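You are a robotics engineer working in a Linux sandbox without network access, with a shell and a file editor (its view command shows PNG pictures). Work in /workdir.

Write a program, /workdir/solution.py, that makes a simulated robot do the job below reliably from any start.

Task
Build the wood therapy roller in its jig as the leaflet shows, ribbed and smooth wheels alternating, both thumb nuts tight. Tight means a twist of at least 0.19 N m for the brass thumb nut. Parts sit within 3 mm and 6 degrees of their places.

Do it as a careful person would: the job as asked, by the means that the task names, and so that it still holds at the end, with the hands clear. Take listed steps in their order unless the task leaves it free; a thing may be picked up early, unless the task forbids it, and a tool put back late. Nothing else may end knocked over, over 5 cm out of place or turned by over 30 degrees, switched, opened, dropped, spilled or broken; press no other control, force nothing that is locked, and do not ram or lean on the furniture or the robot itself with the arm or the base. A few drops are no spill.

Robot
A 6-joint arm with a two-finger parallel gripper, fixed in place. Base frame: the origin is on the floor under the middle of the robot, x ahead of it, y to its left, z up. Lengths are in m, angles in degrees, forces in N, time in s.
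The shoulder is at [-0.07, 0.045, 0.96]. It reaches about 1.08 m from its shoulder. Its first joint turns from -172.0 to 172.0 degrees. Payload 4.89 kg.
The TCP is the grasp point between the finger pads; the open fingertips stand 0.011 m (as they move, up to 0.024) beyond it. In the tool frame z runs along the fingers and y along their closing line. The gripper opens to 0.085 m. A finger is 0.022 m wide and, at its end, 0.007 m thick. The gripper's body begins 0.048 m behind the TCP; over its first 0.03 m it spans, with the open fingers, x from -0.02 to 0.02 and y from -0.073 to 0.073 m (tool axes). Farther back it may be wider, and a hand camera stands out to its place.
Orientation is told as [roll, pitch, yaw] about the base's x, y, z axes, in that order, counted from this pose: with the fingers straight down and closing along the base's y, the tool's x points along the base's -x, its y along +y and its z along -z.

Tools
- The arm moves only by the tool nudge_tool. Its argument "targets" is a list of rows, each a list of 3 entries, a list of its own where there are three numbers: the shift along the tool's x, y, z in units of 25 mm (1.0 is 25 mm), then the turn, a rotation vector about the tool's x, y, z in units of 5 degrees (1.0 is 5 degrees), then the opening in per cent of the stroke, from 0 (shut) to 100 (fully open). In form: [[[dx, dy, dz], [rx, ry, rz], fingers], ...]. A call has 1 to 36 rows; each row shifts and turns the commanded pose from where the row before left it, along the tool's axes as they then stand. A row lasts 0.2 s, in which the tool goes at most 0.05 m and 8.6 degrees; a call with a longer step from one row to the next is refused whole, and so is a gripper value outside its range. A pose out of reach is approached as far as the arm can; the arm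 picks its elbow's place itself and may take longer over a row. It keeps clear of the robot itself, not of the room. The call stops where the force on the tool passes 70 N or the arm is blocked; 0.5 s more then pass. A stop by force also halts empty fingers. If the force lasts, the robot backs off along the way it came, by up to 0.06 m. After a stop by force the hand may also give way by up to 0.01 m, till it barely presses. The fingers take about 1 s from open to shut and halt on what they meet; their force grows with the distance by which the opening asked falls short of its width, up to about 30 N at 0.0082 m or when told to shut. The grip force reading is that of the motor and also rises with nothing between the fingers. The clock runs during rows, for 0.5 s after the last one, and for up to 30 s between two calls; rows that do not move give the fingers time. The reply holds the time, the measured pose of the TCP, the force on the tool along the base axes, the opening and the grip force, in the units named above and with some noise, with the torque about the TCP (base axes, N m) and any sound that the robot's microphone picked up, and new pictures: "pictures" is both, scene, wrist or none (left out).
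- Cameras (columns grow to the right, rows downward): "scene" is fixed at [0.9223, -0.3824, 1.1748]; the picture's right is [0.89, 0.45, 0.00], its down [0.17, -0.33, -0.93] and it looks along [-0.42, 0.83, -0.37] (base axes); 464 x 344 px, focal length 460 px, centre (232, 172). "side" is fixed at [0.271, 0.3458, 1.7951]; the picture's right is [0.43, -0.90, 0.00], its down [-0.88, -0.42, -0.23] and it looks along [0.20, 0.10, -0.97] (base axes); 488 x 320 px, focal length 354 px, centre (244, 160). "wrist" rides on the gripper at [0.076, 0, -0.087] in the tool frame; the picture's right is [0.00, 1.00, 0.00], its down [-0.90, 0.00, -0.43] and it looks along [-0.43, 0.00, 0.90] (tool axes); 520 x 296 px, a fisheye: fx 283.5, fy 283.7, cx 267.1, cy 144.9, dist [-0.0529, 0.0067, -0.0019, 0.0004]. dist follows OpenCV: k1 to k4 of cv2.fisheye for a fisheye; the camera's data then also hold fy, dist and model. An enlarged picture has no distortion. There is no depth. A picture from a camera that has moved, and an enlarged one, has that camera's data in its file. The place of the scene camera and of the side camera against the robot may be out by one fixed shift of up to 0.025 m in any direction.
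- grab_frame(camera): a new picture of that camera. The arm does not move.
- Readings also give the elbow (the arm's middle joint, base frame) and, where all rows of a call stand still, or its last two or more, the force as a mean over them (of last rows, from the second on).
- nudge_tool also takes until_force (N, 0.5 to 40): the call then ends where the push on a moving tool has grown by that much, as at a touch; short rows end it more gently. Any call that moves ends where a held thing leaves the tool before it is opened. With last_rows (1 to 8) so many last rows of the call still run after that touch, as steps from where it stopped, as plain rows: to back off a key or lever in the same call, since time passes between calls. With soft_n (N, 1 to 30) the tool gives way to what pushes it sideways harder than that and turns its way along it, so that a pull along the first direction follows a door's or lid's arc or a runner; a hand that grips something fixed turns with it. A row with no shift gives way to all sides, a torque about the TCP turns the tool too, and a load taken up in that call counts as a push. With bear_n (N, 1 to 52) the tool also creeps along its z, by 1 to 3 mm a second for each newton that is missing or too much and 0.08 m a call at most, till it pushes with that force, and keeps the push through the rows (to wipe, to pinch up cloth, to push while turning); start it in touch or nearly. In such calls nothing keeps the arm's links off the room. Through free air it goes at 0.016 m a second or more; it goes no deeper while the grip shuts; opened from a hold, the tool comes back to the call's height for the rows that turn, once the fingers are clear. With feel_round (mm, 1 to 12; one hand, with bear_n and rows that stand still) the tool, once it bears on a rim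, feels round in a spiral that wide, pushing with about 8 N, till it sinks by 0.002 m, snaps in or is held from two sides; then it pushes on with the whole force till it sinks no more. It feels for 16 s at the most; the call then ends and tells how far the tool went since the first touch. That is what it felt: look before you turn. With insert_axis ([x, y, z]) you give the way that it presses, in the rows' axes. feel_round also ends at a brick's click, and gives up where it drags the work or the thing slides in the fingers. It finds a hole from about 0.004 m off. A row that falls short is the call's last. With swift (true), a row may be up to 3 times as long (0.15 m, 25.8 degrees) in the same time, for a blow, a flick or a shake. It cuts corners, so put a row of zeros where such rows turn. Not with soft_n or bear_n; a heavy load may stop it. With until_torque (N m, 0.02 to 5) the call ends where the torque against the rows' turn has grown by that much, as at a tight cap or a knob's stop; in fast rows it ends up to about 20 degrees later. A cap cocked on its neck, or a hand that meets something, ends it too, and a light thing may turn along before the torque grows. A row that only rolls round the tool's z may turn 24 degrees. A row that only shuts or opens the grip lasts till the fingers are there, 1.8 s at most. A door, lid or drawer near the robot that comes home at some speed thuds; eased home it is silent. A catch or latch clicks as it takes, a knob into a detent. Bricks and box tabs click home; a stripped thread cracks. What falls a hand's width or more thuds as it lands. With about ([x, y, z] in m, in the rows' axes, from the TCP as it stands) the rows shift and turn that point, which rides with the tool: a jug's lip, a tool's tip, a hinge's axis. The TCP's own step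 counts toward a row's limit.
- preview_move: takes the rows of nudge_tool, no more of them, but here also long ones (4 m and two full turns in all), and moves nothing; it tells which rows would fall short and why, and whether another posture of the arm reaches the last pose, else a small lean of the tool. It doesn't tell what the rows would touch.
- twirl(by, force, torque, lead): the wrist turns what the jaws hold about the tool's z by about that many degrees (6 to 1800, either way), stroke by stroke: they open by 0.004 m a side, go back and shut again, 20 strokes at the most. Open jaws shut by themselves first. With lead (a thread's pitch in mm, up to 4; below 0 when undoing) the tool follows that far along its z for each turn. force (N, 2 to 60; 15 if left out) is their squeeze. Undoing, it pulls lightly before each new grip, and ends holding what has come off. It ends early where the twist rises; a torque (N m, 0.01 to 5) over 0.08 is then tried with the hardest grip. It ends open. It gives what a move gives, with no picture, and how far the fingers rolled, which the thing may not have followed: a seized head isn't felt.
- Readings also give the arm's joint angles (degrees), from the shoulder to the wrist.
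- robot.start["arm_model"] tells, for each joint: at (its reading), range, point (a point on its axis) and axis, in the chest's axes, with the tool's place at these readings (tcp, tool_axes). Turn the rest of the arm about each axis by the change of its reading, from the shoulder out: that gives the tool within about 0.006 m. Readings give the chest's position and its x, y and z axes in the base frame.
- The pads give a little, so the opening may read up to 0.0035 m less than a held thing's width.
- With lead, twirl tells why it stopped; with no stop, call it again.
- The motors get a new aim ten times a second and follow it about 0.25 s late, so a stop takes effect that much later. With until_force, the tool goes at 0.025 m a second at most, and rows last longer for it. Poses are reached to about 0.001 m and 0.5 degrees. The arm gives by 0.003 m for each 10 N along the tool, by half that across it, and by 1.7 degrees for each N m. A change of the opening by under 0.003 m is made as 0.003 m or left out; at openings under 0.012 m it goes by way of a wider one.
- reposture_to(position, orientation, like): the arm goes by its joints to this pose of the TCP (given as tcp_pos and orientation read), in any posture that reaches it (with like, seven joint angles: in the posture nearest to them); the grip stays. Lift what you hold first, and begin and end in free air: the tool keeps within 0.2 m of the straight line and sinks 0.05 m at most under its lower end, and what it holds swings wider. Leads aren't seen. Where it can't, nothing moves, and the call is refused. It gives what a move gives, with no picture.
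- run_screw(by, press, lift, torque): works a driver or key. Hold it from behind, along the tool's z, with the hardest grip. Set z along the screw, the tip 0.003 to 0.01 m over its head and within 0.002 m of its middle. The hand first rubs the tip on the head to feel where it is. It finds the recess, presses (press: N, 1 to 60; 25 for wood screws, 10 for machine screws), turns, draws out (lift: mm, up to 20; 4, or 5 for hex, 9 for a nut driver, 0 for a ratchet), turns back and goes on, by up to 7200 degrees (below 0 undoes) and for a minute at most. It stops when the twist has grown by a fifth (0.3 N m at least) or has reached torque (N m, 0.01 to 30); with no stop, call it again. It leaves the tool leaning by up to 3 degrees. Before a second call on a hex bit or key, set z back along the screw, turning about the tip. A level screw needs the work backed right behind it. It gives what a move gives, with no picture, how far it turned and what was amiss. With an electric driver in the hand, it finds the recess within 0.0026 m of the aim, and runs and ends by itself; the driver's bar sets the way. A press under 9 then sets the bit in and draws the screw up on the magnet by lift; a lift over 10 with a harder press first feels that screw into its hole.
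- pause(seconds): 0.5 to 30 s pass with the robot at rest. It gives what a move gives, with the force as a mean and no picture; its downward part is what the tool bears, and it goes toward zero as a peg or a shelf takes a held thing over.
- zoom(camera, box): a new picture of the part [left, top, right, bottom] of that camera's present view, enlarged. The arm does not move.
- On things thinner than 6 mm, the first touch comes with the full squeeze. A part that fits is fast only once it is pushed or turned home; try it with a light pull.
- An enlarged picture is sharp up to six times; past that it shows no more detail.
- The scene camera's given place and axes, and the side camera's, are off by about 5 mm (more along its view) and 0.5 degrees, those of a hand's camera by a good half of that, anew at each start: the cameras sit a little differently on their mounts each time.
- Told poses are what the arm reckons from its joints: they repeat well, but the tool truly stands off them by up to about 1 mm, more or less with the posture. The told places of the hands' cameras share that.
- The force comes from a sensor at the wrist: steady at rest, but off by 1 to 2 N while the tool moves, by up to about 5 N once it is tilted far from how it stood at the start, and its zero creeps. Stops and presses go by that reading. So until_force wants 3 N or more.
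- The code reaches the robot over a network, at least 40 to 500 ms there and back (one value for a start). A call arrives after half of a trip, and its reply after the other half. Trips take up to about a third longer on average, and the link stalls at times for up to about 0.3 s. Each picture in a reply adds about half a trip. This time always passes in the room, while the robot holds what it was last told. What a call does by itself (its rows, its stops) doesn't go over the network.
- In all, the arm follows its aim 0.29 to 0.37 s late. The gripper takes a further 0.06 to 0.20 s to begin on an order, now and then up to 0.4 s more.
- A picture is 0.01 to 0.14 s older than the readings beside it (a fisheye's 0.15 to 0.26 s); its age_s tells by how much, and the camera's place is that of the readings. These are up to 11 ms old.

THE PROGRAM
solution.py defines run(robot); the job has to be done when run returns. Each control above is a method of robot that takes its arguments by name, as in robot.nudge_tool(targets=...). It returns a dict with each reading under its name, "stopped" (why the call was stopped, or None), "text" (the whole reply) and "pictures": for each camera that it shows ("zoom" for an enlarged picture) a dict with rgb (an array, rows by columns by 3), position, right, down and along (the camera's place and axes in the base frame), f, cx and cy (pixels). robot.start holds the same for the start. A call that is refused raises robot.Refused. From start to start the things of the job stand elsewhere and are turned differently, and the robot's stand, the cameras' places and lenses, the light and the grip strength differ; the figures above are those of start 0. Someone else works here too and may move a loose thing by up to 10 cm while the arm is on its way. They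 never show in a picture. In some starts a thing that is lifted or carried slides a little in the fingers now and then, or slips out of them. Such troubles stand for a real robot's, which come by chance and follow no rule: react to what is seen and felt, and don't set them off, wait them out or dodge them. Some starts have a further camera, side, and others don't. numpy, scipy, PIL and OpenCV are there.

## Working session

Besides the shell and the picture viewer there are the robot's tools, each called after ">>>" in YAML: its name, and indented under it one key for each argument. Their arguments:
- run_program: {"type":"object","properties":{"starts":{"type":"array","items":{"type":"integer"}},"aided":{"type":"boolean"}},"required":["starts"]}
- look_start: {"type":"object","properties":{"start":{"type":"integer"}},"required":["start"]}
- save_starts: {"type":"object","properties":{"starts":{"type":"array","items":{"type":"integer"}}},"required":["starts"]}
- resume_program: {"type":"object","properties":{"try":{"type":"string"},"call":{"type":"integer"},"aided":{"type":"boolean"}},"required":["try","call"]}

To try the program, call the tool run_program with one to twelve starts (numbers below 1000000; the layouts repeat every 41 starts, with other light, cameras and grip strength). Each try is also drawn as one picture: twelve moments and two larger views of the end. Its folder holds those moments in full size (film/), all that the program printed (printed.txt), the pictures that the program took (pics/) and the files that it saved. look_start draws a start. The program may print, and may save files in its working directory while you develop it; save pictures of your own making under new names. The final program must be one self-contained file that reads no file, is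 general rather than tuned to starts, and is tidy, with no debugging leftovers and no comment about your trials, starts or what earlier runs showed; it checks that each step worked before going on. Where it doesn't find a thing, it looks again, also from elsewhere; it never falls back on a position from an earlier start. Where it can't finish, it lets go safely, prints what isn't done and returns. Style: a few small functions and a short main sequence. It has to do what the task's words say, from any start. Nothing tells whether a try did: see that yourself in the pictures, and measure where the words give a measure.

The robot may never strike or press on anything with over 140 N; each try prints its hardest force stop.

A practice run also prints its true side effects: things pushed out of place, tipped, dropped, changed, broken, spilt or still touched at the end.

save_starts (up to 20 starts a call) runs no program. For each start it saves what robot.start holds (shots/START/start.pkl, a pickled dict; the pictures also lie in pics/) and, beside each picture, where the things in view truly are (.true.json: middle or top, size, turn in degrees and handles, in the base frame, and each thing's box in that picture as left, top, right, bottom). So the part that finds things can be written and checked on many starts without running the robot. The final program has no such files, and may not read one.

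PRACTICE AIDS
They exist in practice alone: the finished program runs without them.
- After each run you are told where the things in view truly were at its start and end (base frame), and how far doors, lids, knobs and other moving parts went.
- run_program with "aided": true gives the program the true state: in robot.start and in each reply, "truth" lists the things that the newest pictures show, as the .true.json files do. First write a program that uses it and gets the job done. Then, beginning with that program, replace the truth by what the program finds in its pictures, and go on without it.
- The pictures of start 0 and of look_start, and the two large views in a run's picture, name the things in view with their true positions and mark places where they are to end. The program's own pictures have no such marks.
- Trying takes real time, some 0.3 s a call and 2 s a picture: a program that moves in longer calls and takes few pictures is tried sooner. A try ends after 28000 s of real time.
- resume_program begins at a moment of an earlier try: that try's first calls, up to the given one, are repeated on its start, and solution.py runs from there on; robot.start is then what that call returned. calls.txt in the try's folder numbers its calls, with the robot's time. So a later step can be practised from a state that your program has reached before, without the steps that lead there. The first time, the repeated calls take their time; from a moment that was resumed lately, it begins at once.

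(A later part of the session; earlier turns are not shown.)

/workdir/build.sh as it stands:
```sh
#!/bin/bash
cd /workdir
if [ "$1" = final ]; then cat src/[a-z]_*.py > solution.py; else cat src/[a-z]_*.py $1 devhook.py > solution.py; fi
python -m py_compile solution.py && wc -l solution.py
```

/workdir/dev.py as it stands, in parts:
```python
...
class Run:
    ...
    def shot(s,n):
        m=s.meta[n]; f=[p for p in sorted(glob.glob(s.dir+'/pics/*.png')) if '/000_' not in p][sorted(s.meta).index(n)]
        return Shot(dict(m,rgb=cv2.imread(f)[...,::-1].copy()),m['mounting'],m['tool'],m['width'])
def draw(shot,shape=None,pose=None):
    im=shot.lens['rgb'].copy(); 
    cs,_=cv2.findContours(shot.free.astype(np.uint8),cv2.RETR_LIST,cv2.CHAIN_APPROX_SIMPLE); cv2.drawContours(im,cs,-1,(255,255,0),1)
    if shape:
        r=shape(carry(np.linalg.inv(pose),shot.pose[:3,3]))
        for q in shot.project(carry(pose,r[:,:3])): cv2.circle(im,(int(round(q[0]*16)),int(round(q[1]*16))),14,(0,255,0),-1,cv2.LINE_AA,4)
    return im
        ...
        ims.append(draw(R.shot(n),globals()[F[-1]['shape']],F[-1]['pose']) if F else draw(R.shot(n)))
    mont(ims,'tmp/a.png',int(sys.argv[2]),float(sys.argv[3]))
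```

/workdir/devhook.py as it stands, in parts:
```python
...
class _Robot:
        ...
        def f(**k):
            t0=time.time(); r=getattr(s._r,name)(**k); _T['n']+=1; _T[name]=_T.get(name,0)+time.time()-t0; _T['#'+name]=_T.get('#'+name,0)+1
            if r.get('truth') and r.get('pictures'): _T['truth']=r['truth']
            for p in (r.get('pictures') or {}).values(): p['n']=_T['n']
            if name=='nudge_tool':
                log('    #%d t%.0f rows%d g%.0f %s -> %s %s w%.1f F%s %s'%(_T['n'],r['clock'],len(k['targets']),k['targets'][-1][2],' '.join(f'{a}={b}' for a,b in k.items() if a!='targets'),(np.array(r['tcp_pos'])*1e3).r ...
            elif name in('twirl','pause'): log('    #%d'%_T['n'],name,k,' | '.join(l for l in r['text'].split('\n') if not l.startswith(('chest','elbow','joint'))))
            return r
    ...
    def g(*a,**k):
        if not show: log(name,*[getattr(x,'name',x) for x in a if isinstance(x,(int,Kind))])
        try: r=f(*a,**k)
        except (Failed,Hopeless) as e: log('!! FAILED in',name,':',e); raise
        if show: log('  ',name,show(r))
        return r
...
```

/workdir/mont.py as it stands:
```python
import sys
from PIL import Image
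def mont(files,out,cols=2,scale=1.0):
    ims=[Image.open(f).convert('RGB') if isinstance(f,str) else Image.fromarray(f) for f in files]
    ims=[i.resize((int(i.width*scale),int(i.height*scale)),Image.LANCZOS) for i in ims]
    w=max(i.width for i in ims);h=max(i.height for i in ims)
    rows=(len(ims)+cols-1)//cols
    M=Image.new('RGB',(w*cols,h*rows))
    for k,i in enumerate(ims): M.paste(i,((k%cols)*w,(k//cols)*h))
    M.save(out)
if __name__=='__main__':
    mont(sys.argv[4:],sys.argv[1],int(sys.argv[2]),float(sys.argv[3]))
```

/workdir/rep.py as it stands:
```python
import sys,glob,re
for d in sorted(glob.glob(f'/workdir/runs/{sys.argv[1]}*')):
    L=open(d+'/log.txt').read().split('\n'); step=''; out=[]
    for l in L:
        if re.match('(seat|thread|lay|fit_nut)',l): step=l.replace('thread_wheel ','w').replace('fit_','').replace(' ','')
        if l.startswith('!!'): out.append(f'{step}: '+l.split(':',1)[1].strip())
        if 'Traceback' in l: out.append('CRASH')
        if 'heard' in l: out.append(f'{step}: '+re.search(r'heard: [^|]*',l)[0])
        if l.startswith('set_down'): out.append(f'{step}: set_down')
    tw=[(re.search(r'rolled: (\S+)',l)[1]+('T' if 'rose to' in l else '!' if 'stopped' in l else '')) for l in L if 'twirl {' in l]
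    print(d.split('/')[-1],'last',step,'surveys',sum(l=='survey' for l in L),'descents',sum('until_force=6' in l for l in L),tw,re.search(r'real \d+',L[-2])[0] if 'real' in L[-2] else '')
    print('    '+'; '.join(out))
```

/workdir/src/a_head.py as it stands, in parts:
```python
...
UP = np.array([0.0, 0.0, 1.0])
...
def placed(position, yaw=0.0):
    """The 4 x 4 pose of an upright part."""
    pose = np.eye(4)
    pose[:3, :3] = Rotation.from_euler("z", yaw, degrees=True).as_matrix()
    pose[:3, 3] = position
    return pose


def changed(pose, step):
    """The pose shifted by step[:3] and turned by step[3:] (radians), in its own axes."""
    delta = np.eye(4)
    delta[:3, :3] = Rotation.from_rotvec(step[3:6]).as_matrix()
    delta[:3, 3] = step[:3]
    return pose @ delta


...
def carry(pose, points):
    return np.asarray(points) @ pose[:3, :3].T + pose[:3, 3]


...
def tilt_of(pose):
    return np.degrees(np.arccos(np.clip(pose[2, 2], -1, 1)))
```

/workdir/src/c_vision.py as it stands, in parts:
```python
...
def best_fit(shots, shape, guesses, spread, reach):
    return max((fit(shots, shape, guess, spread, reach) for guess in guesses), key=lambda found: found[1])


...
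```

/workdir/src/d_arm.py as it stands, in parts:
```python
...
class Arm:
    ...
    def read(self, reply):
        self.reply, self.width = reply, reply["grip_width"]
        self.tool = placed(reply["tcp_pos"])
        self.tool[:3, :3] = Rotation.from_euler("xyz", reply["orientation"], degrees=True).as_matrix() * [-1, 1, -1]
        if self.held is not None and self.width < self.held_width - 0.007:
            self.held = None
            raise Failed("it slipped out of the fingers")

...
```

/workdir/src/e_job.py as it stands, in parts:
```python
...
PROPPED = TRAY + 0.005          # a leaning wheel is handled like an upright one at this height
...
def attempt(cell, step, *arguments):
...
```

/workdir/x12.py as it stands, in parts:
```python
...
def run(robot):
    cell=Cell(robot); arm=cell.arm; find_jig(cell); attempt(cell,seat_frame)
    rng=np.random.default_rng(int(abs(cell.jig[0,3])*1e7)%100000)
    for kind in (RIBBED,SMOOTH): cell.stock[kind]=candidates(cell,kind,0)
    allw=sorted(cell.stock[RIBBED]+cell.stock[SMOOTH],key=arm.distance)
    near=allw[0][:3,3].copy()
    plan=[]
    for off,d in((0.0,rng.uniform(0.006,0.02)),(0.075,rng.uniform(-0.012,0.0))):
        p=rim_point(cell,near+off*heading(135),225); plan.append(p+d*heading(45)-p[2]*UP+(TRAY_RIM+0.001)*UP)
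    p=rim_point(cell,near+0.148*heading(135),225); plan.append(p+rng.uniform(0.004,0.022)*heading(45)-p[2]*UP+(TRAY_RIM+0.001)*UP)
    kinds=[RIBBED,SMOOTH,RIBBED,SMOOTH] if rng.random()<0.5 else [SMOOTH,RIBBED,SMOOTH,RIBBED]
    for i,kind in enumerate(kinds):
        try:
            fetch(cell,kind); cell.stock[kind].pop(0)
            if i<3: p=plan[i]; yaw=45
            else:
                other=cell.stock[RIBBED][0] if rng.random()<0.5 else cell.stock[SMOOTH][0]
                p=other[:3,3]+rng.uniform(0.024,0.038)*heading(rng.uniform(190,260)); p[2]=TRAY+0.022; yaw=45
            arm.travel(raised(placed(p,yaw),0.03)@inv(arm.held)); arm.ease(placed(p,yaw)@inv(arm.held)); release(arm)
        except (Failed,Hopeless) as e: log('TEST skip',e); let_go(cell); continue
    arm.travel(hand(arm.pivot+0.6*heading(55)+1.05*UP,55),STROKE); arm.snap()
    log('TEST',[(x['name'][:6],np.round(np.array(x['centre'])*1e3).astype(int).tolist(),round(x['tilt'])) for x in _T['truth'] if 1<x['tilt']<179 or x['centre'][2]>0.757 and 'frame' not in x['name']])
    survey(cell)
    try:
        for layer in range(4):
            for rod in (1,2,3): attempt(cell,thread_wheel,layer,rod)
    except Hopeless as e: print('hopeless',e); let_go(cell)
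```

```bash
cd /workdir && cat t20.py | head -20; for r in 01 02; do python t20.py $r 2>/dev/null; done | sed 's/  */ /g' | cut -c1-140; ls runs | sed 's/.*start//' | sort -n | uniq -c | wc -l; grep -l "^seat_frame" runs/*/log.txt | wc -l
```

```text
import re,glob,sys
for d in sorted(glob.glob('runs/'+sys.argv[1]+'*')):
    L=open(d+'/log.txt').read().split('\n'); step=''
    for i,l in enumerate(L):
        if re.match('(seat|thread|lay|fit_nut)',l): step=l
        m=re.search(r'#(\d+) t(\d+) rows(\d+) g0 (\S*) ?-> (\[.*?\]) \[.*?\] w([\d.]+)',l)
        if m and m[3]=='1': w0=float(m[6]); t0=int(m[2]); p0=m[5]
        elif m and (float(m[6])<w0-7 or 'held thing' in l):
            nxt=[re.search(r'true .*',x)[0] for x in L[i:i+120] if 'fit grasp' in x and 'true' in x]
            print(d[5:],step,'#'+m[1],'dt',int(m[2])-t0,'from',p0,'at',m[5],m[4],'thud' if 'thud' in l else '',nxt[:1]); w0=0
010_start5 #82 dt 22 from [678.6 479.3 890.4] at [618.4 376.2 799.2] []
012_start0 seat_frame #23 dt 3 from [748.1 259.8 841.6] at [747.8 260.4 870.1] ['true roller frame d=[0.7 0.4] dz=0.7 yaw42 tilt0']
012_start0 thread_wheel 0 1 #70 dt 16 from [370.8 520.4 770.4] at [664. 457.4 842. ] until_force=6 ['true smooth dark wheel d=[1. 1.1] dz=1.
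012_start1 lay_bar #462 dt 4 from [903.6 212.3 770.8] at [903.6 212.6 919.5] thud ['true side bar d=[-0.1 -0.8] dz=0.3 yaw39 tilt0']
012_start3 seat_frame #27 dt 3 from [877.4 279.6 841.3] at [877.1 279.5 920.4] ['true roller frame d=[-0.8 -0.3] dz=0.5 yaw53 tilt0']
013_start1 seat_frame #25 dt 8 from [884.8 198.6 841.6] at [709.8 357.5 889. ] []
013_start8 fit_nut 0 #408 dt 2 from [786.3 166.9 768.7] at [786.4 167.1 799.5] ['true brass thumb nut d=[-0.6 -0.3] dz=-0.0 yaw-63 tilt0']
013_start9 thread_wheel 1 3 #138 dt 2 from [353.4 711.9 769.4] at [353.6 712.3 799.3] ['true smooth dark wheel d=[-0. 0.6] dz=0.1 yaw-42 til
015_start16 seat_frame #25 dt 3 from [857.7 278.2 841.6] at [857.1 278.6 919.3] ['true roller frame d=[ 0.1 -0. ] dz=0.7 yaw19 tilt0']
016_start44 seat_frame #28 dt 4 from [877.5 279.2 841.4] at [877.9 279.2 920.8] ['true roller frame d=[0.7 0.6] dz=0.6 yaw52 tilt0']
017_start45 seat_frame #35 dt 6 from [589.7 383.1 880.7] at [589.4 382.9 885.3] ['true ribbed pale wheel d=[0.1 0.2] dz=-0.3 yaw-45 tilt0']
017_start50 seat_frame #35 dt 7 from [607.6 507. 881.4] at [607.7 506.5 884.7] ['true ribbed pale wheel d=[-0.4 -0.9] dz=0.1 yaw-45 tilt0']
017_start60 seat_frame #40 dt 13 from [586.1 443.3 880.1] at [586.3 443.1 886.2] ['true ribbed pale wheel d=[-0.2 -1.1] dz=-0.1 yaw-45 tilt0
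017_start60 lay_bar #298 dt 2 from [801. 218.5 769.7] at [800.5 218.6 799.7] ['true side bar d=[ 0.2 -0.2] dz=-0.1 yaw39 tilt0']
019_start9 #24 dt 2 from [746.6 306.3 840.9] at [746.2 305.7 874.6] []
024_start24 thread_wheel 3 2 #266 dt 6 from [504. 814.5 766.3] at [389.8 707.3 877.9] thud []
024_start24 thread_wheel 3 2 #292 dt 2 from [383.5 699.6 769.1] at [383.3 699.2 799. ] []
024_start26 thread_wheel 2 2 #187 dt 3 from [528.7 641.9 770.3] at [528.2 641.4 920.1] thud []
025_start4 thread_wheel 0 1 #242 dt 70 from [353.5 432.3 773.5] at [486.4 411.2 920.1] thud ['true ribbed pale wheel d=[1.5 2.8] dz=3.1 yaw-
025_start5 seat_frame #24 dt 3 from [808.3 327. 840.5] at [808. 326.8 873.9] ['true roller frame d=[-0.7 0.4] dz=0.3 yaw44 tilt0']
025_start5 thread_wheel 0 1 #141 dt 4 from [509.2 659.2 769.1] at [509.6 659.4 906.6] ['true ribbed pale wheel d=[-3.2 -2.8] dz=4.1 yaw-60 t
025_start5 thread_wheel 0 1 #233 dt 2 from [304.7 578.5 785.4] at [304.9 578.9 809.7] ['true ribbed pale wheel d=[-3.3 -1.9] dz=2.2 yaw-49 t
026_start3 seat_frame #82 dt 4 from [457.7 572.5 769.6] at [457.9 571.4 920.6] thud ['true smooth dark wheel d=[-1. 0.4] dz=0.1 yaw-45 tilt0
027_start17 thread_wheel 2 2 #303 dt 6 from [523.2 690.5 770.3] at [619.9 532.7 920.4] thud []
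027_start17 thread_wheel 3 3 #488 dt 6 from [574.8 624.4 769.7] at [739.8 437.9 922. ] thud []
027_start19 thread_wheel 0 1 #146 dt 3 from [278.3 535.5 775.3] at [278. 535. 920.2] thud []
027_start3 seat_frame #66 dt 2 from [512. 521.9 770.4] at [511.9 521.9 799.8] []
42
92
```

```bash
cd /workdir && python - <<'E'
s=open('x12.py').read()
s=s.replace("""attempt(cell,thread_wheel,layer,rod)
""","""attempt(cell,thread_wheel,layer,rod)
        attempt(cell,lay_bar); attempt(cell,fit_nut,0); attempt(cell,fit_nut,3)
""")
open('x13.py','w').write(s)
E
./build.sh x13.py; cat src/*.py | awk 'length>120'; cp -r src tmp/src_v5
```

```text
1188 solution.py
```

>>> run_program:
  starts: [3,4,7,12]
  aided: true

```text
start 3: the program ran to its end; ended at 1467 s after 722 calls; force stops 0; side effects: none; picture: runs/028_start3/film.png
truly, at the start (base frame, m): roller jig middle [0.685, 0.466, 0.751], turned 70.0 degrees; roller frame middle [0.878, 0.279, 0.805], turned 53.0 degrees; side bar middle [0.929, 0.24, 0.751], turned 53.0 degrees; ribbed pale wheel middle [0.543, 0.662, 0.754], turned -9.0 degrees; smooth dark wheel middle [0.407, 0.624, 0.754], turned -45.0 degrees; ribbed pale wheel middle [0.57, 0.767, 0.754], turned -51.0 degrees; smooth dark wheel middle [0.7, 0.779, 0.75], turned -112.0 degrees; ribbed pale wheel middle [0.511, 0.52, 0.754], turned -45.0 degrees; smooth dark wheel middle [0.668, 0.677, 0.754], turned -45.0 degrees; ribbed pale wheel middle [0.459, 0.572, 0.754], turned -45.0 degrees; smooth dark wheel middle [0.511, 0.729, 0.754], turned -45.0 degrees; ribbed pale wheel middle [0.616, 0.624, 0.754], turned -45.0 degrees; smooth dark wheel middle [0.459, 0.677, 0.754], turned -45.0 degrees; ribbed pale wheel middle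 [0.616, 0.729, 0.754], turned -45.0 degrees; smooth dark wheel middle [0.564, 0.572, 0.754], turned -45.0 degrees; brass thumb nut middle [0.949, 0.174, 0.751], turned -37.0 degrees
truly, at the end (base frame, m): roller jig middle [0.685, 0.466, 0.751], turned 70.0 degrees; roller frame middle [0.685, 0.466, 0.816], turned 70.0 degrees; side bar middle [0.685, 0.466, 0.857], turned 70.0 degrees; ribbed pale wheel middle [0.711, 0.539, 0.779], turned -1.0 degrees; smooth dark wheel middle [0.693, 0.49, 0.779], turned 35.0 degrees; ribbed pale wheel middle [0.711, 0.54, 0.819], turned -37.0 degrees; smooth dark wheel middle [0.675, 0.442, 0.839], turned -2.0 degrees; ribbed pale wheel middle [0.676, 0.441, 0.779], turned 16.0 degrees; smooth dark wheel middle [0.693, 0.491, 0.819], turned 17.0 degrees; ribbed pale wheel middle [0.693, 0.491, 0.839], turned -37.0 degrees; smooth dark wheel middle [0.711, 0.539, 0.799], turned 36.0 degrees; ribbed pale wheel middle [0.693, 0.49, 0.799], turned 31.0 degrees; smooth dark wheel middle [0.711, 0.539, 0.839], turned 35.0 degrees; ribbed pale wheel middle [0.676, 0.442, 0.819], turned 23.0 degrees; smooth dark wheel middle [0.675, 0.441, 0.799], turned 37.0 degrees; brass thumb nut middle [0.658, 0.393, 0.872], turned -23.0 degrees

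start 4: the program ran to its end; ended at 1585 s after 573 calls; force stops 0; side effects: none; picture: runs/028_start4/film.png
truly, at the start (base frame, m): roller jig middle [0.59, 0.382, 0.751], turned 22.0 degrees; roller frame middle [0.782, 0.225, 0.805], turned 38.0 degrees; side bar middle [0.822, 0.174, 0.751], turned 38.0 degrees; ribbed pale wheel middle [0.37, 0.554, 0.754], turned -45.0 degrees; smooth dark wheel middle [0.265, 0.554, 0.754], turned -45.0 degrees; ribbed pale wheel middle [0.422, 0.711, 0.754], turned -45.0 degrees; smooth dark wheel middle [0.422, 0.606, 0.754], turned -45.0 degrees; ribbed pale wheel middle [0.37, 0.449, 0.754], turned -45.0 degrees; smooth dark wheel middle [0.473, 0.644, 0.754], turned -96.0 degrees; ribbed pale wheel middle [0.317, 0.501, 0.754], turned -45.0 degrees; smooth dark wheel middle [0.37, 0.658, 0.754], turned -45.0 degrees; ribbed pale wheel middle [0.474, 0.554, 0.754], turned -45.0 degrees; smooth dark wheel middle [0.327, 0.598, 0.754], turned 143.0 degrees; ribbed pale wheel middle [0.55, 0.724, 0.75], turned 144.0 degrees; smooth dark wheel middle [0.422, 0.501, 0.754], turned -45.0 degrees; brass thumb nut middle [0.825, 0.105, 0.751], turned -52.0 degrees
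truly, at the end (base frame, m): roller jig middle [0.59, 0.382, 0.751], turned 22.0 degrees; roller frame middle [0.589, 0.382, 0.816], turned -159.0 degrees; side bar middle [0.589, 0.382, 0.857], turned 21.0 degrees; ribbed pale wheel middle [0.565, 0.372, 0.799], turned -35.0 degrees; smooth dark wheel middle [0.565, 0.372, 0.779], turned -56.0 degrees; ribbed pale wheel middle [0.516, 0.353, 0.819], turned -24.0 degrees; smooth dark wheel middle [0.517, 0.353, 0.799], turned -79.0 degrees; ribbed pale wheel middle [0.614, 0.391, 0.779], turned -12.0 degrees; smooth dark wheel middle [0.614, 0.391, 0.839], turned -132.0 degrees; ribbed pale wheel middle [0.517, 0.353, 0.779], turned -126.0 degrees; smooth dark wheel middle [0.565, 0.372, 0.819], turned -158.0 degrees; ribbed pale wheel middle [0.613, 0.391, 0.819], turned -8.0 degrees; smooth dark wheel middle [0.613, 0.391, 0.799], turned -101.0 degrees; ribbed pale wheel middle [0.565, 0.372, 0.839], turned 110.0 degrees; smooth dark wheel middle [0.517, 0.353, 0.839], turned -24.0 degrees; brass thumb nut middle [0.662, 0.41, 0.872], turned -57.0 degrees

start 7: the program ran to its end; ended at 1130 s after 608 calls; force stops 0; side effects: none; picture: runs/028_start7/film.png
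truly, at the start (base frame, m): roller jig middle [0.703, 0.354, 0.751], turned -124.0 degrees; roller frame middle [0.851, 0.216, 0.805], turned 50.0 degrees; side bar middle [0.901, 0.174, 0.751], turned 50.0 degrees; ribbed pale wheel middle [0.454, 0.561, 0.754], turned 134.0 degrees; smooth dark wheel middle [0.336, 0.554, 0.754], turned -45.0 degrees; ribbed pale wheel middle [0.493, 0.711, 0.754], turned -45.0 degrees; smooth dark wheel middle [0.543, 0.656, 0.754], turned 87.0 degrees; ribbed pale wheel middle [0.441, 0.449, 0.754], turned -45.0 degrees; smooth dark wheel middle [0.665, 0.574, 0.75], turned 21.0 degrees; ribbed pale wheel middle [0.388, 0.501, 0.754], turned -45.0 degrees; smooth dark wheel middle [0.441, 0.658, 0.754], turned -45.0 degrees; ribbed pale wheel middle [0.568, 0.582, 0.754], turned -54.0 degrees; smooth dark wheel middle [0.388, 0.606, 0.754], turned -45.0 degrees; ribbed pale wheel middle [0.594, 0.715, 0.75], turned -66.0 degrees; smooth dark wheel middle [0.493, 0.501, 0.754], turned -45.0 degrees; brass thumb nut middle [0.918, 0.108, 0.751], turned -40.0 degrees
truly, at the end (base frame, m): roller jig middle [0.703, 0.354, 0.751], turned -124.0 degrees; roller frame middle [0.703, 0.352, 0.816], turned 56.0 degrees; side bar middle [0.901, 0.174, 0.751], turned 50.0 degrees; ribbed pale wheel middle [0.718, 0.375, 0.799], turned 129.0 degrees; smooth dark wheel middle [0.412, 0.421, 0.762], turned 7.0 degrees; ribbed pale wheel middle [0.747, 0.417, 0.819], turned 15.0 degrees; smooth dark wheel middle [0.718, 0.373, 0.819], turned 92.0 degrees; ribbed pale wheel middle [0.689, 0.331, 0.779], turned 19.0 degrees; smooth dark wheel middle [0.688, 0.331, 0.839], turned -53.0 degrees; ribbed pale wheel middle [0.747, 0.417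, 0.779], turned -48.0 degrees; smooth dark wheel middle [0.747, 0.418, 0.799], turned 26.0 degrees; ribbed pale wheel middle [0.688, 0.331, 0.819], turned 13.0 degrees; smooth dark wheel middle [0.689, 0.331, 0.799], turned 25.0 degrees; ribbed pale wheel middle [0.718, 0.374, 0.839], turned -63.0 degrees; smooth dark wheel middle [0.718, 0.374, 0.779], turned 27.0 degrees; brass thumb nut middle [0.918, 0.108, 0.751], turned -40.0 degrees
hopeless the smooth wheel has been moved

start 12: the program ran to its end; ended at 1577 s after 644 calls; force stops 0; side effects: none; picture: runs/028_start12/film.png
truly, at the start (base frame, m): roller jig middle [0.711, 0.413, 0.751], turned 40.0 degrees; roller frame middle [0.878, 0.219, 0.805], turned 31.0 degrees; side bar middle [0.911, 0.163, 0.751], turned 31.0 degrees; ribbed pale wheel middle [0.516, 0.565, 0.754], turned -46.0 degrees; smooth dark wheel middle [0.397, 0.565, 0.754], turned -139.0 degrees; ribbed pale wheel middle [0.57, 0.721, 0.754], turned -46.0 degrees; smooth dark wheel middle [0.613, 0.662, 0.754], turned 96.0 degrees; ribbed pale wheel middle [0.515, 0.46, 0.754], turned -46.0 degrees; smooth dark wheel middle [0.659, 0.611, 0.754], turned 155.0 degrees; ribbed pale wheel middle [0.463, 0.513, 0.754], turned -46.0 degrees; smooth dark wheel middle [0.508, 0.672, 0.754], turned 151.0 degrees; ribbed pale wheel middle [0.621, 0.564, 0.754], turned -46.0 degrees; smooth dark wheel middle [0.464, 0.618, 0.754], turned -46.0 degrees; ribbed pale wheel middle [0.705, 0.714, 0.75], turned -64.0 degrees; smooth dark wheel middle [0.568, 0.512, 0.754], turned -46.0 degrees; brass thumb nut middle [0.906, 0.094, 0.751], turned -59.0 degrees
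truly, at the end (base frame, m): roller jig middle [0.711, 0.413, 0.751], turned 40.0 degrees; roller frame middle [0.711, 0.413, 0.816], turned 40.0 degrees; side bar middle [0.711, 0.413, 0.857], turned 40.0 degrees; ribbed pale wheel middle [0.771, 0.463, 0.779], turned -61.0 degrees; smooth dark wheel middle [0.731, 0.43, 0.779], turned -66.0 degrees; ribbed pale wheel middle [0.691, 0.396, 0.819], turned -10.0 degrees; smooth dark wheel middle [0.69, 0.396, 0.839], turned 86.0 degrees; ribbed pale wheel middle [0.69, 0.396, 0.779], turned -6.0 degrees; smooth dark wheel middle [0.73, 0.43, 0.819], turned 159.0 degrees; ribbed pale wheel middle [0.731, 0.43, 0.839], turned -163.0 degrees; smooth dark wheel middle [0.771, 0.463, 0.799], turned 52.0 degrees; ribbed pale wheel middle [0.73, 0.429, 0.799], turned -107.0 degrees; smooth dark wheel middle [0.691, 0.396, 0.799], turned 3.0 degrees; ribbed pale wheel middle [0.771, 0.463, 0.819], turned -12.0 degrees; smooth dark wheel middle [0.771, 0.463, 0.839], turned 18.0 degrees; brass thumb nut middle [0.651, 0.363, 0.872], turned -42.0 degrees
```

```bash
cd /workdir && python rep.py 028 | cut -c1-520; grep -h "^TEST" runs/028_start7/log.txt | cut -c1-200; awk '/^thread_wheel 3 3/,0' runs/028_start7/log.txt | grep -E "fit (match|inspect)|leaning|candid" | sed 's/_shape//; s/ pale wheel//; s/ dark wheel//; s/  */ /g' | cut -c1-130 | head -8; python - <<'E'
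from dev import *
R=Run('028_start7'); F=[f for f in R.fits if f['who']=='inspect'][-1]; s=R.shot(F['n'][0]); g=F['pose']
print(F['n'])
shape=whole_smooth_shape
pivot=placed(0.01*UP); out=[]
for z in (PROPPED,PROPPED+0.004):
  for tilt in (18,40,58):
    seeds=[changed(placed([*g[:2,3],z])@pivot@placed(0,y),[0,0,0,np.radians(tilt),0,0])@inv(pivot) for y in range(0,360,50)]
    p,q=best_fit([s],shape,seeds,(3,3,1,15,15,8),0.003); print(z,tilt,round(tilt_of(p)),round(q,2),carry(p,0.01*UP)*1e3); out.append((q,p))
cv2.imwrite('tmp/a.png',draw(s,shape,max(out,key=lambda a:a[0])[1])[100:420,100:420,::-1])
E
```

```text
028_start12 last nut3 surveys 11 descents 16 ['1070.0', '900.0', '226.0T', '1070.0', '900.0', '566.0T'] real 2586
    w01: set_down; w02: set_down; w23: set_down; w33: set_down; nut3: set_down
028_start3 last nut3 surveys 13 descents 17 ['1100.0', '900.0', '207.0T', '1090.0', '900.0', '562.0T'] real 2480
    w01: set_down; w02: set_down; w11: set_down; w31: set_down; w32: set_down; nut3: set_down
028_start4 last nut3 surveys 9 descents 16 ['1050.0', '900.0', '273.0T', '1050.0', '900.0', '630.0T'] real 2532
    w01: set_down; w02: set_down; w02: the smooth wheel has been moved; w03: set_down; w11: the hand met something beside a part; nut3: it slipped out of the fingers
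028_start7 last w33 surveys 19 descents 12 [] real 984
    w01: set_down; w02: the smooth wheel has been moved; w02: set_down; w03: set_down; w33: the smooth wheel has been moved; w33: the smooth wheel has been moved; w33: the smooth wheel has been moved; w33: the smooth wheel has been moved; w33: the smooth wheel has been moved; w33: the smooth wheel has been moved; w33: the smooth wheel has been moved
TEST [('smooth', [412, 421, 762], 0), ('ribbed', [352, 465, 758], 30), ('ribbed', [373, 574, 763], 35), ('smooth', [315, 532, 759], 23)]
 fit match smooth [429] [412.9 421.5 752.6 y-0.0 t0.0] q1.00 step [-0.1 -1.5 9.6] true smooth d=[0.9 0.5] dz=0.6 yaw7 tilt0
 fit match smooth [429] [412.9 421.5 752.6 y0.0 t0.0] q1.00 step [-1.7 -1.5 9.6] true smooth d=[0.9 0.5] dz=0.6 yaw7 tilt0
 leaning_wheel None
 fit inspect smooth [429] [413.4 422.4 744.0 y0.0 t0.0] q0.33 step [0.4 0.9 0. ] true smooth d=[1.4 1.4] dz=-8.0 yaw7 tilt0
 fit match smooth [432] [413.9 422.7 746.3 y0.0 t0.0] q0.25 step [0.5 0.3 2.3] true smooth d=[1.9 1.7] dz=-5.7 yaw7 tilt0
 fit match smooth [432] [413.3 421.4 751.8 y0.0 t0.0] q0.96 step [-1.7 -0.1 7.8] true smooth d=[1.3 0.4] dz=-0.2 yaw7 tilt0
 candidates [(414, 422)]
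 fit match smooth [450] [413.2 421.6 752.7 y-0.0 t0.0] q1.00 step [-1.3 0.1 9.7] true smooth d=[1.2 0.6] dz=0.7 yaw7 tilt0
[595]
0.749 18 6 0.84 [412.95 421.52 762.77]
0.749 40 14 0.67 [412.74 421.36 764.87]
0.749 58 40 0.5 [412.54 421.07 764.93]
0.753 18 6 0.82 [412.93 421.48 763.06]
0.753 40 10 0.67 [412.81 421.33 764.31]
0.753 58 17 0.64 [412.41 421.   767.16]
```

View /workdir/tmp/a.png

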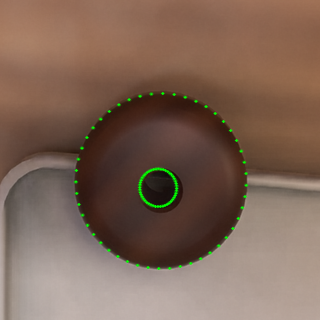

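```bash
cd /workdir && cat build.sh && wc -l src/* && cat src/a_head.py src/b_models.py
```

```text
#!/bin/bash
cd /workdir
if [ "$1" = final ]; then cat src/[a-z]_*.py > solution.py; else cat src/[a-z]_*.py $1 devhook.py > solution.py; fi
python -m py_compile solution.py && wc -l solution.py
   77 src/a_head.py
  115 src/b_models.py
  235 src/c_vision.py
  131 src/d_arm.py
  528 src/e_job.py
 1086 total
"""Builds the wood therapy roller in its jig: frame, four layers of wheels, side bar, thumb nuts.

Every part is found with the wrist camera by matching its edges to a model of its shape. The
camera's mounting is calibrated on the jig, and each carried part is measured again in the
fingers just before it goes into its place.
"""
from contextlib import suppress
from dataclasses import dataclass
from itertools import product

import cv2
import numpy as np
from numpy.linalg import inv, norm
from scipy.ndimage import maximum_filter
from scipy.optimize import least_squares
from scipy.spatial.transform import Rotation, Slerp

# The bench and the parts, in metres. A part's origin is the middle of its underside.
BENCH, TRAY, TRAY_RIM = 0.740, 0.744, 0.752
JIG_FLOOR, JIG_RIM = 0.015, 0.023
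BAR_LENGTH, BAR_WIDTH, BAR_HEIGHT = 0.200, 0.034, 0.014
ROD_X = (-0.078, -0.026, 0.026, 0.078)          # the first rod carries the handle
ROD_TOP = (0.121, 0.108, 0.108, 0.121)
HANDLE_TOP = 0.0945
WHEEL_HEIGHT, NUT_HEIGHT = 0.020, 0.015

UP = np.array([0.0, 0.0, 1.0])


class Failed(Exception):
    """A step went wrong, and is worth another try."""


class Hopeless(Exception):
    """The job cannot be finished."""


# ---------------------------------------------------------------- geometry

def heading(yaw):
    return np.array([np.cos(np.radians(yaw)), np.sin(np.radians(yaw)), 0.0])


def nearest(angle, to, period=360):
    return (angle - to + period / 2) % period - period / 2 + to


def placed(position, yaw=0.0):
    """The 4 x 4 pose of an upright part."""
    pose = np.eye(4)
    pose[:3, :3] = Rotation.from_euler("z", yaw, degrees=True).as_matrix()
    pose[:3, 3] = position
    return pose


def changed(pose, step):
    """The pose shifted by step[:3] and turned by step[3:] (radians), in its own axes."""
    delta = np.eye(4)
    delta[:3, :3] = Rotation.from_rotvec(step[3:6]).as_matrix()
    delta[:3, 3] = step[:3]
    return pose @ delta


def raised(pose, height):
    return placed(height * UP) @ pose


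def carry(pose, points):
    return np.asarray(points) @ pose[:3, :3].T + pose[:3, 3]


def yaw_of(pose):
    return np.degrees(np.arctan2(pose[1, 0], pose[0, 0]))


def tilt_of(pose):
    return np.degrees(np.arccos(np.clip(pose[2, 2], -1, 1)))


# ---------------------------------------------------------------- shapes
# A shape gives, for an eye in the part's axes, rows of: a point of an edge, the edge's direction
# (the part lies to its left), and how the log colour inside exceeds that outside (zero: any way).

BRIGHT, WOOD, ANY = np.full(3, 0.58), np.array([1.4, 0.0, -1.4]), np.zeros(3)


def edge(points, direction, look):
    return np.hstack(np.broadcast_arrays(points, direction, look))


def circle(x, z, radius, look, count=32):
    outward = np.array([heading(a) for a in np.arange(count) * 360 / count])
    return edge([x, 0, z] + radius * outward, np.cross(UP, outward), look)


def outline(length, width, top, look, eye=None, rounding=0.0):
    """A box's upper edges; seen from an eye, the foot of each side that faces it instead."""
    rows = []
    for side in range(4):
        outward, along = heading(90 * side), heading(90 * side + 90)
        depth, span = (length, width) if side % 2 == 0 else (width, length)
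        middle = outward * depth / 2 + top * UP
        if eye is not None:
            ahead, height = (eye - middle) @ outward, eye[2] - top
            normal = (outward * height - UP * ahead) / np.hypot(ahead, height)
            middle[2] = rounding if ahead > 0 else top - rounding
            middle += rounding * (normal - outward)
        steps = np.linspace(-1, 1, int(span / 0.006) + 4)[:, None] * (span / 2 - 0.003 - 2 * rounding)
        rows.append(edge(middle + steps * along, along, look))
    return np.vstack(rows)


def flanks(x, bottom, top, radius, look, eye):
    """The two sides of an upright rod."""
    across = np.cross(UP, eye - [x, 0, 0])
    across /= max(norm(across), 1e-9)
    axis = [x, 0, 0] + np.linspace(bottom, top, 4 + int((top - bottom) / 0.007))[:, None] * UP
    return np.vstack([edge(axis + side * radius * across, side * UP, look) for side in (1, -1)])


def jig_shape(eye=None):
    return np.vstack([outline(0.236, 0.068, JIG_RIM, BRIGHT), outline(0.202, 0.036, JIG_RIM, -BRIGHT)])


def bar_shape(eye=None):
    holes = [circle(x, BAR_HEIGHT, 0.0046, -BRIGHT, 24) for x in ROD_X]
    return np.vstack([outline(BAR_LENGTH, BAR_WIDTH, BAR_HEIGHT, ANY, eye), *holes])


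def wooden_base_shape(eye=None):
    return outline(BAR_LENGTH, BAR_WIDTH, BAR_HEIGHT, WOOD, eye, 0.0025)


def base_shape(eye=None):
    return outline(BAR_LENGTH, BAR_WIDTH, BAR_HEIGHT, ANY, eye, 0.0025)


def stud_shape(eye, x=0.0):
    return np.vstack([circle(x, ROD_TOP[0], 0.0021, ANY, 12), flanks(x, 0.110, 0.120, 0.0029, ANY, eye)])


def tips_shape(eye):
    studs = [stud_shape(eye, x) for x in ROD_X[::3]]
    return np.vstack([*studs, *(circle(x, ROD_TOP[1], 0.0028, ANY, 12) for x in ROD_X[1:3])])


def uprights_shape(eye):
    rods = [flanks(x, 0.022, 0.104, 0.004, ANY, eye) for x in ROD_X[1:]]
    handle = [flanks(ROD_X[0], 0.035, 0.076, 0.014, ANY, eye), circle(ROD_X[0], HANDLE_TOP, 0.0066, ANY, 16)]
    return np.vstack([tips_shape(eye), *rods, *handle])


def frame_shape(eye):
    return np.vstack([base_shape(eye), uprights_shape(eye)])


def bore_shape(eye=None):
    return circle(0, WHEEL_HEIGHT, 0.0045, -BRIGHT, 48)


def smooth_shape(eye=None):
    """The silhouette of a wheel with a rounded rim; without an eye, its widest circle."""
    rows = circle(0, WHEEL_HEIGHT / 2, 0.0215, -BRIGHT, 48)
    if eye is not None:
        outward, rim = np.cross(rows[:, 3:6], UP), np.array([0.005, 0.005, 0.010])
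        cores = rows[:, :3] - rim * outward
        normals = np.cross(rows[:, 3:6], eye - cores) * rim
        rows[:, :3] = cores + rim * normals / norm(normals, axis=1, keepdims=True)
        rows[:, 3:6] = np.roll(rows[:, :3], -1, 0) - np.roll(rows[:, :3], 1, 0)
    return rows


def whole_smooth_shape(eye):
    return np.vstack([smooth_shape(eye), bore_shape()])


def whole_ribbed_shape(eye):
    """The bore and the flanks of the ribs: their feet where they face the eye, else their tops."""
    corners = np.array([heading(k * 11.25) * (0.0225, 0.0188)[k % 2] for k in range(32)])
    along = np.roll(corners, -1, 0) - corners
    rows = np.vstack([edge(corners + share * along, along / norm(along[0]), ANY) for share in (0.35, 0.65)])
    rows[:, 2] = np.where(rows[:, :3] @ eye > norm(rows[:, :3], axis=1) ** 2, 0.003, WHEEL_HEIGHT - 0.003)
    return np.vstack([rows, bore_shape()[::2]])


def wheel_shape(eye=None):
    rims = [circle(0, WHEEL_HEIGHT, radius, ANY, 16) for radius in (0.019, 0.0205, 0.022)]
    return np.vstack([bore_shape(), *rims])


def nut_shape(eye=None):
    return np.vstack([circle(0, NUT_HEIGHT, 0.00325, ANY), circle(0, NUT_HEIGHT, 0.0119, ANY, 48)])
```

```bash
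cd /workdir && cat src/c_vision.py
```

```text
# ---------------------------------------------------------------- seeing

def sample(image, pixels):
    flat = pixels.reshape(pixels.shape[0], -1, 2).astype(np.float32)
    return cv2.remap(image, flat[..., 0], flat[..., 1], cv2.INTER_LINEAR).reshape(*pixels.shape[:-1], -1)


def camera_pose(picture):
    pose = np.eye(4)
    pose[:3] = np.column_stack([picture[key] for key in ("right", "down", "along", "position")])
    return pose


def project(lens, camera, points):
    x, y, z = np.moveaxis((points - camera[:3, 3]) @ camera[:3, :3], -1, 0)
    scale = 1 / np.maximum(z, 1e-3)
    if "dist" in lens:
        radius = np.maximum(np.hypot(x, y), 1e-9)
        angle = np.arctan2(radius, z)
        scale = angle * np.polyval([*lens["dist"][::-1], 1], angle ** 2) / radius
    return np.stack([lens["f"] * x * scale + lens["cx"] - 0.5,
                     lens.get("fy", lens["f"]) * y * scale + lens["cy"] - 0.5], -1)


class Shot:
    """A wrist picture, with the camera's corrected pose and a mask of what the fingers leave free."""

    def __init__(self, picture, mounting, tool, width):
        self.lens, self.tool = picture, tool
        self.mount(mounting)
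        self.colour = cv2.GaussianBlur(np.log(picture["rgb"].astype(np.float32) + 12), (0, 0), 0.9)
        self.free = np.zeros(self.colour.shape[:2], np.float32)
        self.free[3:-3, 3:-3] = 1
        gap, tip = width / 2 - 0.001, finger_length(width)
        for side in (1, -1):
            self.hide(tool, (-0.013, 0.013), (side * gap, side * (gap + 0.011)), (-0.02, tip + 0.001))
            self.hide(tool, (-0.017, 0.017), (side * gap, side * (gap + 0.034)), (-0.05, tip - 0.034))

    def hide(self, pose, *spans):
        """Masks what lies behind a box, given by its spans along the pose's axes."""
        corners = self.project(carry(pose, list(product(*spans))))
        cv2.fillConvexPoly(self.free, cv2.convexHull(np.round(corners).astype(np.int32)), 0)

    def mount(self, mounting):
        self.pose = changed(camera_pose(self.lens), mounting)

    def project(self, points):
        return project(self.lens, self.pose, points)

    def colour_at(self, points):
        return sample(self.colour, self.project(points))

    def sees(self, points):
        return sample(self.free, self.project(points))[..., 0] > 0.99


def finger_length(width):
    """How far the fingertips stand beyond the TCP at this opening."""
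    return np.sqrt(0.057 ** 2 - (width / 2 - 0.005) ** 2) - 0.0328


def grid(centre, half, step, z):
    offsets = np.arange(-round(half / step), round(half / step) + 1) * step
    x, y = np.meshgrid(centre[0] + offsets, centre[1] + offsets)
    return np.stack([x, y, np.full_like(x, z)], -1)


def slopes(shot, points):
    """The colour's slopes along x and y over a level grid of points, zero where it is hidden."""
    pixels = shot.project(points)
    middle = len(points) // 2
    spacing = norm(pixels[middle, middle + 1] - pixels[middle, middle])
    source = cv2.GaussianBlur(shot.colour, (0, 0), spacing / 2) if spacing > 1.5 else shot.colour
    flat = sample(source, pixels)
    free = cv2.erode((sample(shot.free, pixels)[..., 0] > 0.99).astype(np.float32), np.ones((3, 3)))
    return [cv2.Sobel(flat, -1, *axis) * free[..., None] / 4 for axis in ((1, 0), (0, 1))], free


def scan(shots, shape, floor, centre, half, step, yaws=(0,), count=1, apart=0.03):
    """The best places (score, pose) of a flat shape on a part that stands at the height floor."""
    rows = shape()
    look = rows[np.abs(rows[:, 6]).argmax(), 6:]
    sign = np.sign(rows[:, 6:] @ look)
    points = grid(centre, half, step, floor + rows[0, 2])
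    fields, seen = 0, 0
    for shot in shots:
        (gx, gy), free = slopes(shot, points)
        power = (gx ** 2 + gy ** 2).sum(2) + 0.15 ** 2
        size = np.sqrt((gx @ look) ** 2 + (gy @ look) ** 2 + 0.12 ** 2)
        fields = fields + np.array([(gx ** 2 - gy ** 2).sum(2) / power, 2 * (gx * gy).sum(2) / power,
                                    gx @ look / size, gy @ look / size], np.float32)
        seen = seen + free
    fields /= np.maximum(seen, 1)
    span = int(norm(rows[:, :2], axis=1).max() / step) + 2
    best, turn = np.full(points.shape[:2], -1.0), np.zeros(points.shape[:2])
    for yaw in yaws:
        cells = np.round(carry(placed([0, 0, 0], yaw), rows[:, :3]) / step).astype(int) + span
        inward = np.arctan2(rows[:, 4], rows[:, 3]) + np.radians(yaw + 90)
        weights = [(sign == 0) * np.cos(2 * inward), (sign == 0) * np.sin(2 * inward),
                   sign * np.cos(inward), sign * np.sin(inward)]
        score = 0
        for field, weight in zip(fields, weights):
            if weight.any():
                kernel = np.zeros((2 * span + 1,) * 2, np.float32)
                np.add.at(kernel, (cells[:, 1], cells[:, 0]), weight / len(rows))
                score = score + cv2.filter2D(field, -1, kernel, borderType=cv2.BORDER_CONSTANT)
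        turn[score > best] = yaw
        best = np.maximum(best, score)
    peaks = np.argwhere((best == maximum_filter(best, int(apart / step) * 2 + 1)) & (best > 0.05))
    peaks = sorted(map(tuple, peaks), key=lambda cell: -best[cell])[:count]
    return [(best[cell], placed([*points[cell][:2], floor], turn[cell])) for cell in peaks]


def find_edges(shot, shape, pose, reach):
    """Looks across the shape's edges in the picture, as far as reach (m).

    Gives the model points that found an edge, those edges' pixels and normals, the size of a pixel
    at each, and how many points were in view.
    """
    rows = shape(carry(inv(pose), shot.pose[:3, 3]))
    rows = rows[shot.sees(carry(pose, rows[:, :3]))]
    if not len(rows):
        return np.zeros((0, 3)), np.zeros((0, 2)), np.zeros((0, 2)), np.zeros(0), 0
    points = carry(pose, rows[:, :3])
    pixels = shot.project(points)
    along = shot.project(carry(pose, rows[:, :3] + 1e-4 * rows[:, 3:6])) - pixels
    normals = along[:, ::-1] * [-1, 1] / norm(along, axis=1, keepdims=True)
    size = norm(points - shot.pose[:3, 3], axis=1) / shot.lens["f"]
    limit = max(reach / np.median(size), 1.5)
    offsets = np.arange(-np.ceil(limit) - 1.5, np.ceil(limit) + 1.6, 0.5)
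    profile = sample(shot.colour, pixels[:, None] + offsets[:, None] * normals[:, None])
    fall, offsets = profile[:, :-4] - profile[:, 4:], offsets[2:-2]
    strength = np.where(rows[:, 6:7] != 0, np.einsum("nkc,nc->nk", fall, rows[:, 6:]), norm(fall, axis=2))
    before, here, after = strength[:, :-2], strength[:, 1:-1], strength[:, 2:]
    merit = np.sqrt(np.maximum(here, 0)) * np.exp(-0.5 * (offsets[1:-1] / limit) ** 2)
    merit *= (here >= before) & (here >= after) & (here > 0.07)
    cell = np.arange(len(rows)), merit.argmax(1)
    bend = np.minimum(before[cell] - 2 * here[cell] + after[cell], -1e-6)
    offset = offsets[1:-1][cell[1]] + 0.25 * (before[cell] - after[cell]) / bend
    hit = merit[cell] > 0
    return rows[hit, :3], (pixels + offset[:, None] * normals)[hit], normals[hit], size[hit], len(rows)


def misfit(shot, pose, edges):
    points, pixels, normals, size, _ = edges
    return ((shot.project(carry(pose, points)) - pixels) * normals).sum(1) * size


def fit(shots, shape, pose, spread, reach=0.003, mounting=None):
    """Refines a pose on the shape's edges; gives the pose and the share of its edges that are there.

    spread tells how far the pose may be off: x, y, z in mm, then three turns in degrees. With
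    mounting, that array is refined as well, in place.
    """
    spread = np.array([*spread, *([4, 4, 5, 0.4, 0.4, 0.4] if mounting is not None else [])], float)
    spread *= np.resize([1e-3] * 3 + [np.pi / 180] * 3, len(spread))

    def guess(x):
        if mounting is not None:
            mounting[:] = (x * spread)[6:]
            for shot in shots:
                shot.mount(mounting)
        return changed(pose, x * spread)

    x = np.zeros(len(spread))
    for reach in np.geomspace(reach, 0.0006, 4):
        found = [find_edges(shot, shape, guess(x), reach) for shot in shots]
        scales = [np.maximum(reach / 4, edges[3] / 2) for edges in found]

        def errors(x):
            now = guess(x)
            gaps = np.concatenate([misfit(s, now, e) / scale for s, e, scale in zip(shots, found, scales)])
            return np.concatenate([np.sign(gaps) * np.sqrt(np.log1p(gaps ** 2)), x])

        x = least_squares(errors, x, max_nfev=12).x
    best = guess(x)
    close = sum((np.abs(misfit(s, best, e)) < np.maximum(0.0004, 0.7 * e[3])).sum() for s, e in zip(shots, found))
    return best, close / max(sum(edges[4] for edges in found), len(shape(np.ones(3))) * 0.4)


def best_fit(shots, shape, guesses, spread, reach):
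    return max((fit(shots, shape, guess, spread, reach) for guess in guesses), key=lambda found: found[1])


def ring(part, height, radius, count=32):
    return carry(part, circle(0, height, radius, ANY, count)[:, :3])


def colours(shots, points):
    """The log colours at these points, from each shot that shows nearly all of them."""
    return [shot.colour_at(points) for shot in shots if shot.sees(points).mean() > 0.8]


def paleness(shots, wheel):
    rings = colours(shots, ring(wheel, 0.019, 0.012))
    return np.median(rings) if rings else 0.0


def warmth(colour):
    """How far red outweighs blue: much on wood, hardly on the trays and on the jig's rim."""
    return colour[..., 0] - colour[..., 2]


def ribbing(shots, wheel):
    """How strongly the colour round a wheel's rim swings with its sixteen ribs."""
    rims = np.array([ring(wheel, 0.016, radius, 96) for radius in (0.018, 0.0205)])
    swings = [norm(np.fft.rfft(seen, axis=1)[:, 16], axis=1).max() / 48 for seen in colours(shots, rims)]
    return max(swings, default=0.0)


def clutter(shots, part, width, yaws):
    """For each yaw of the hand, how much there is to see where its fingers would come down."""
    totals = np.zeros(len(yaws))
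    points = grid(part[:2, 3], width / 2 + 0.03, 0.001, TRAY_RIM)
    offsets = points - part[:3, 3]
    for shot in shots:
        (gx, gy), _ = slopes(shot, points)
        edges = np.clip(np.sqrt(gx ** 2 + gy ** 2).max(2) - 0.06, 0, 0.2)
        for k, yaw in enumerate(yaws):
            along, across = np.abs(offsets @ heading(yaw)), np.abs(offsets @ heading(yaw + 90)) - width / 2
            totals[k] += edges[(along < 0.016) & (across > 0.005) & (across < 0.021)].sum()
    return totals / len(shots)


def off_ground(shots, part, yaws, span, height, wooden):
    """For each yaw of the hand, how much of the room on its fingers' sides is not seen to be over the
    ground that the part lies on, be that the tray or the bench. span is counted from the part's middle."""
    patch = [[x, y, 0] for x in np.linspace(-0.013, 0.013, 9) for y in np.linspace(*span, 9)]
    points = np.array([[carry(placed([*part[:2, 3], height], yaw + side), patch) for side in (0, 180)] for yaw in yaws])
    on_bench = part[2, 3] < (BENCH + TRAY) / 2
    seen = np.array([shot.sees(points) for shot in shots])
    alike = np.array([(warmth(shot.colour_at(points)) > wooden) == on_bench for shot in shots])
    return ((seen.any(0) & ~(seen & alike).any(0)).mean(2) ** 2).sum(1)
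```

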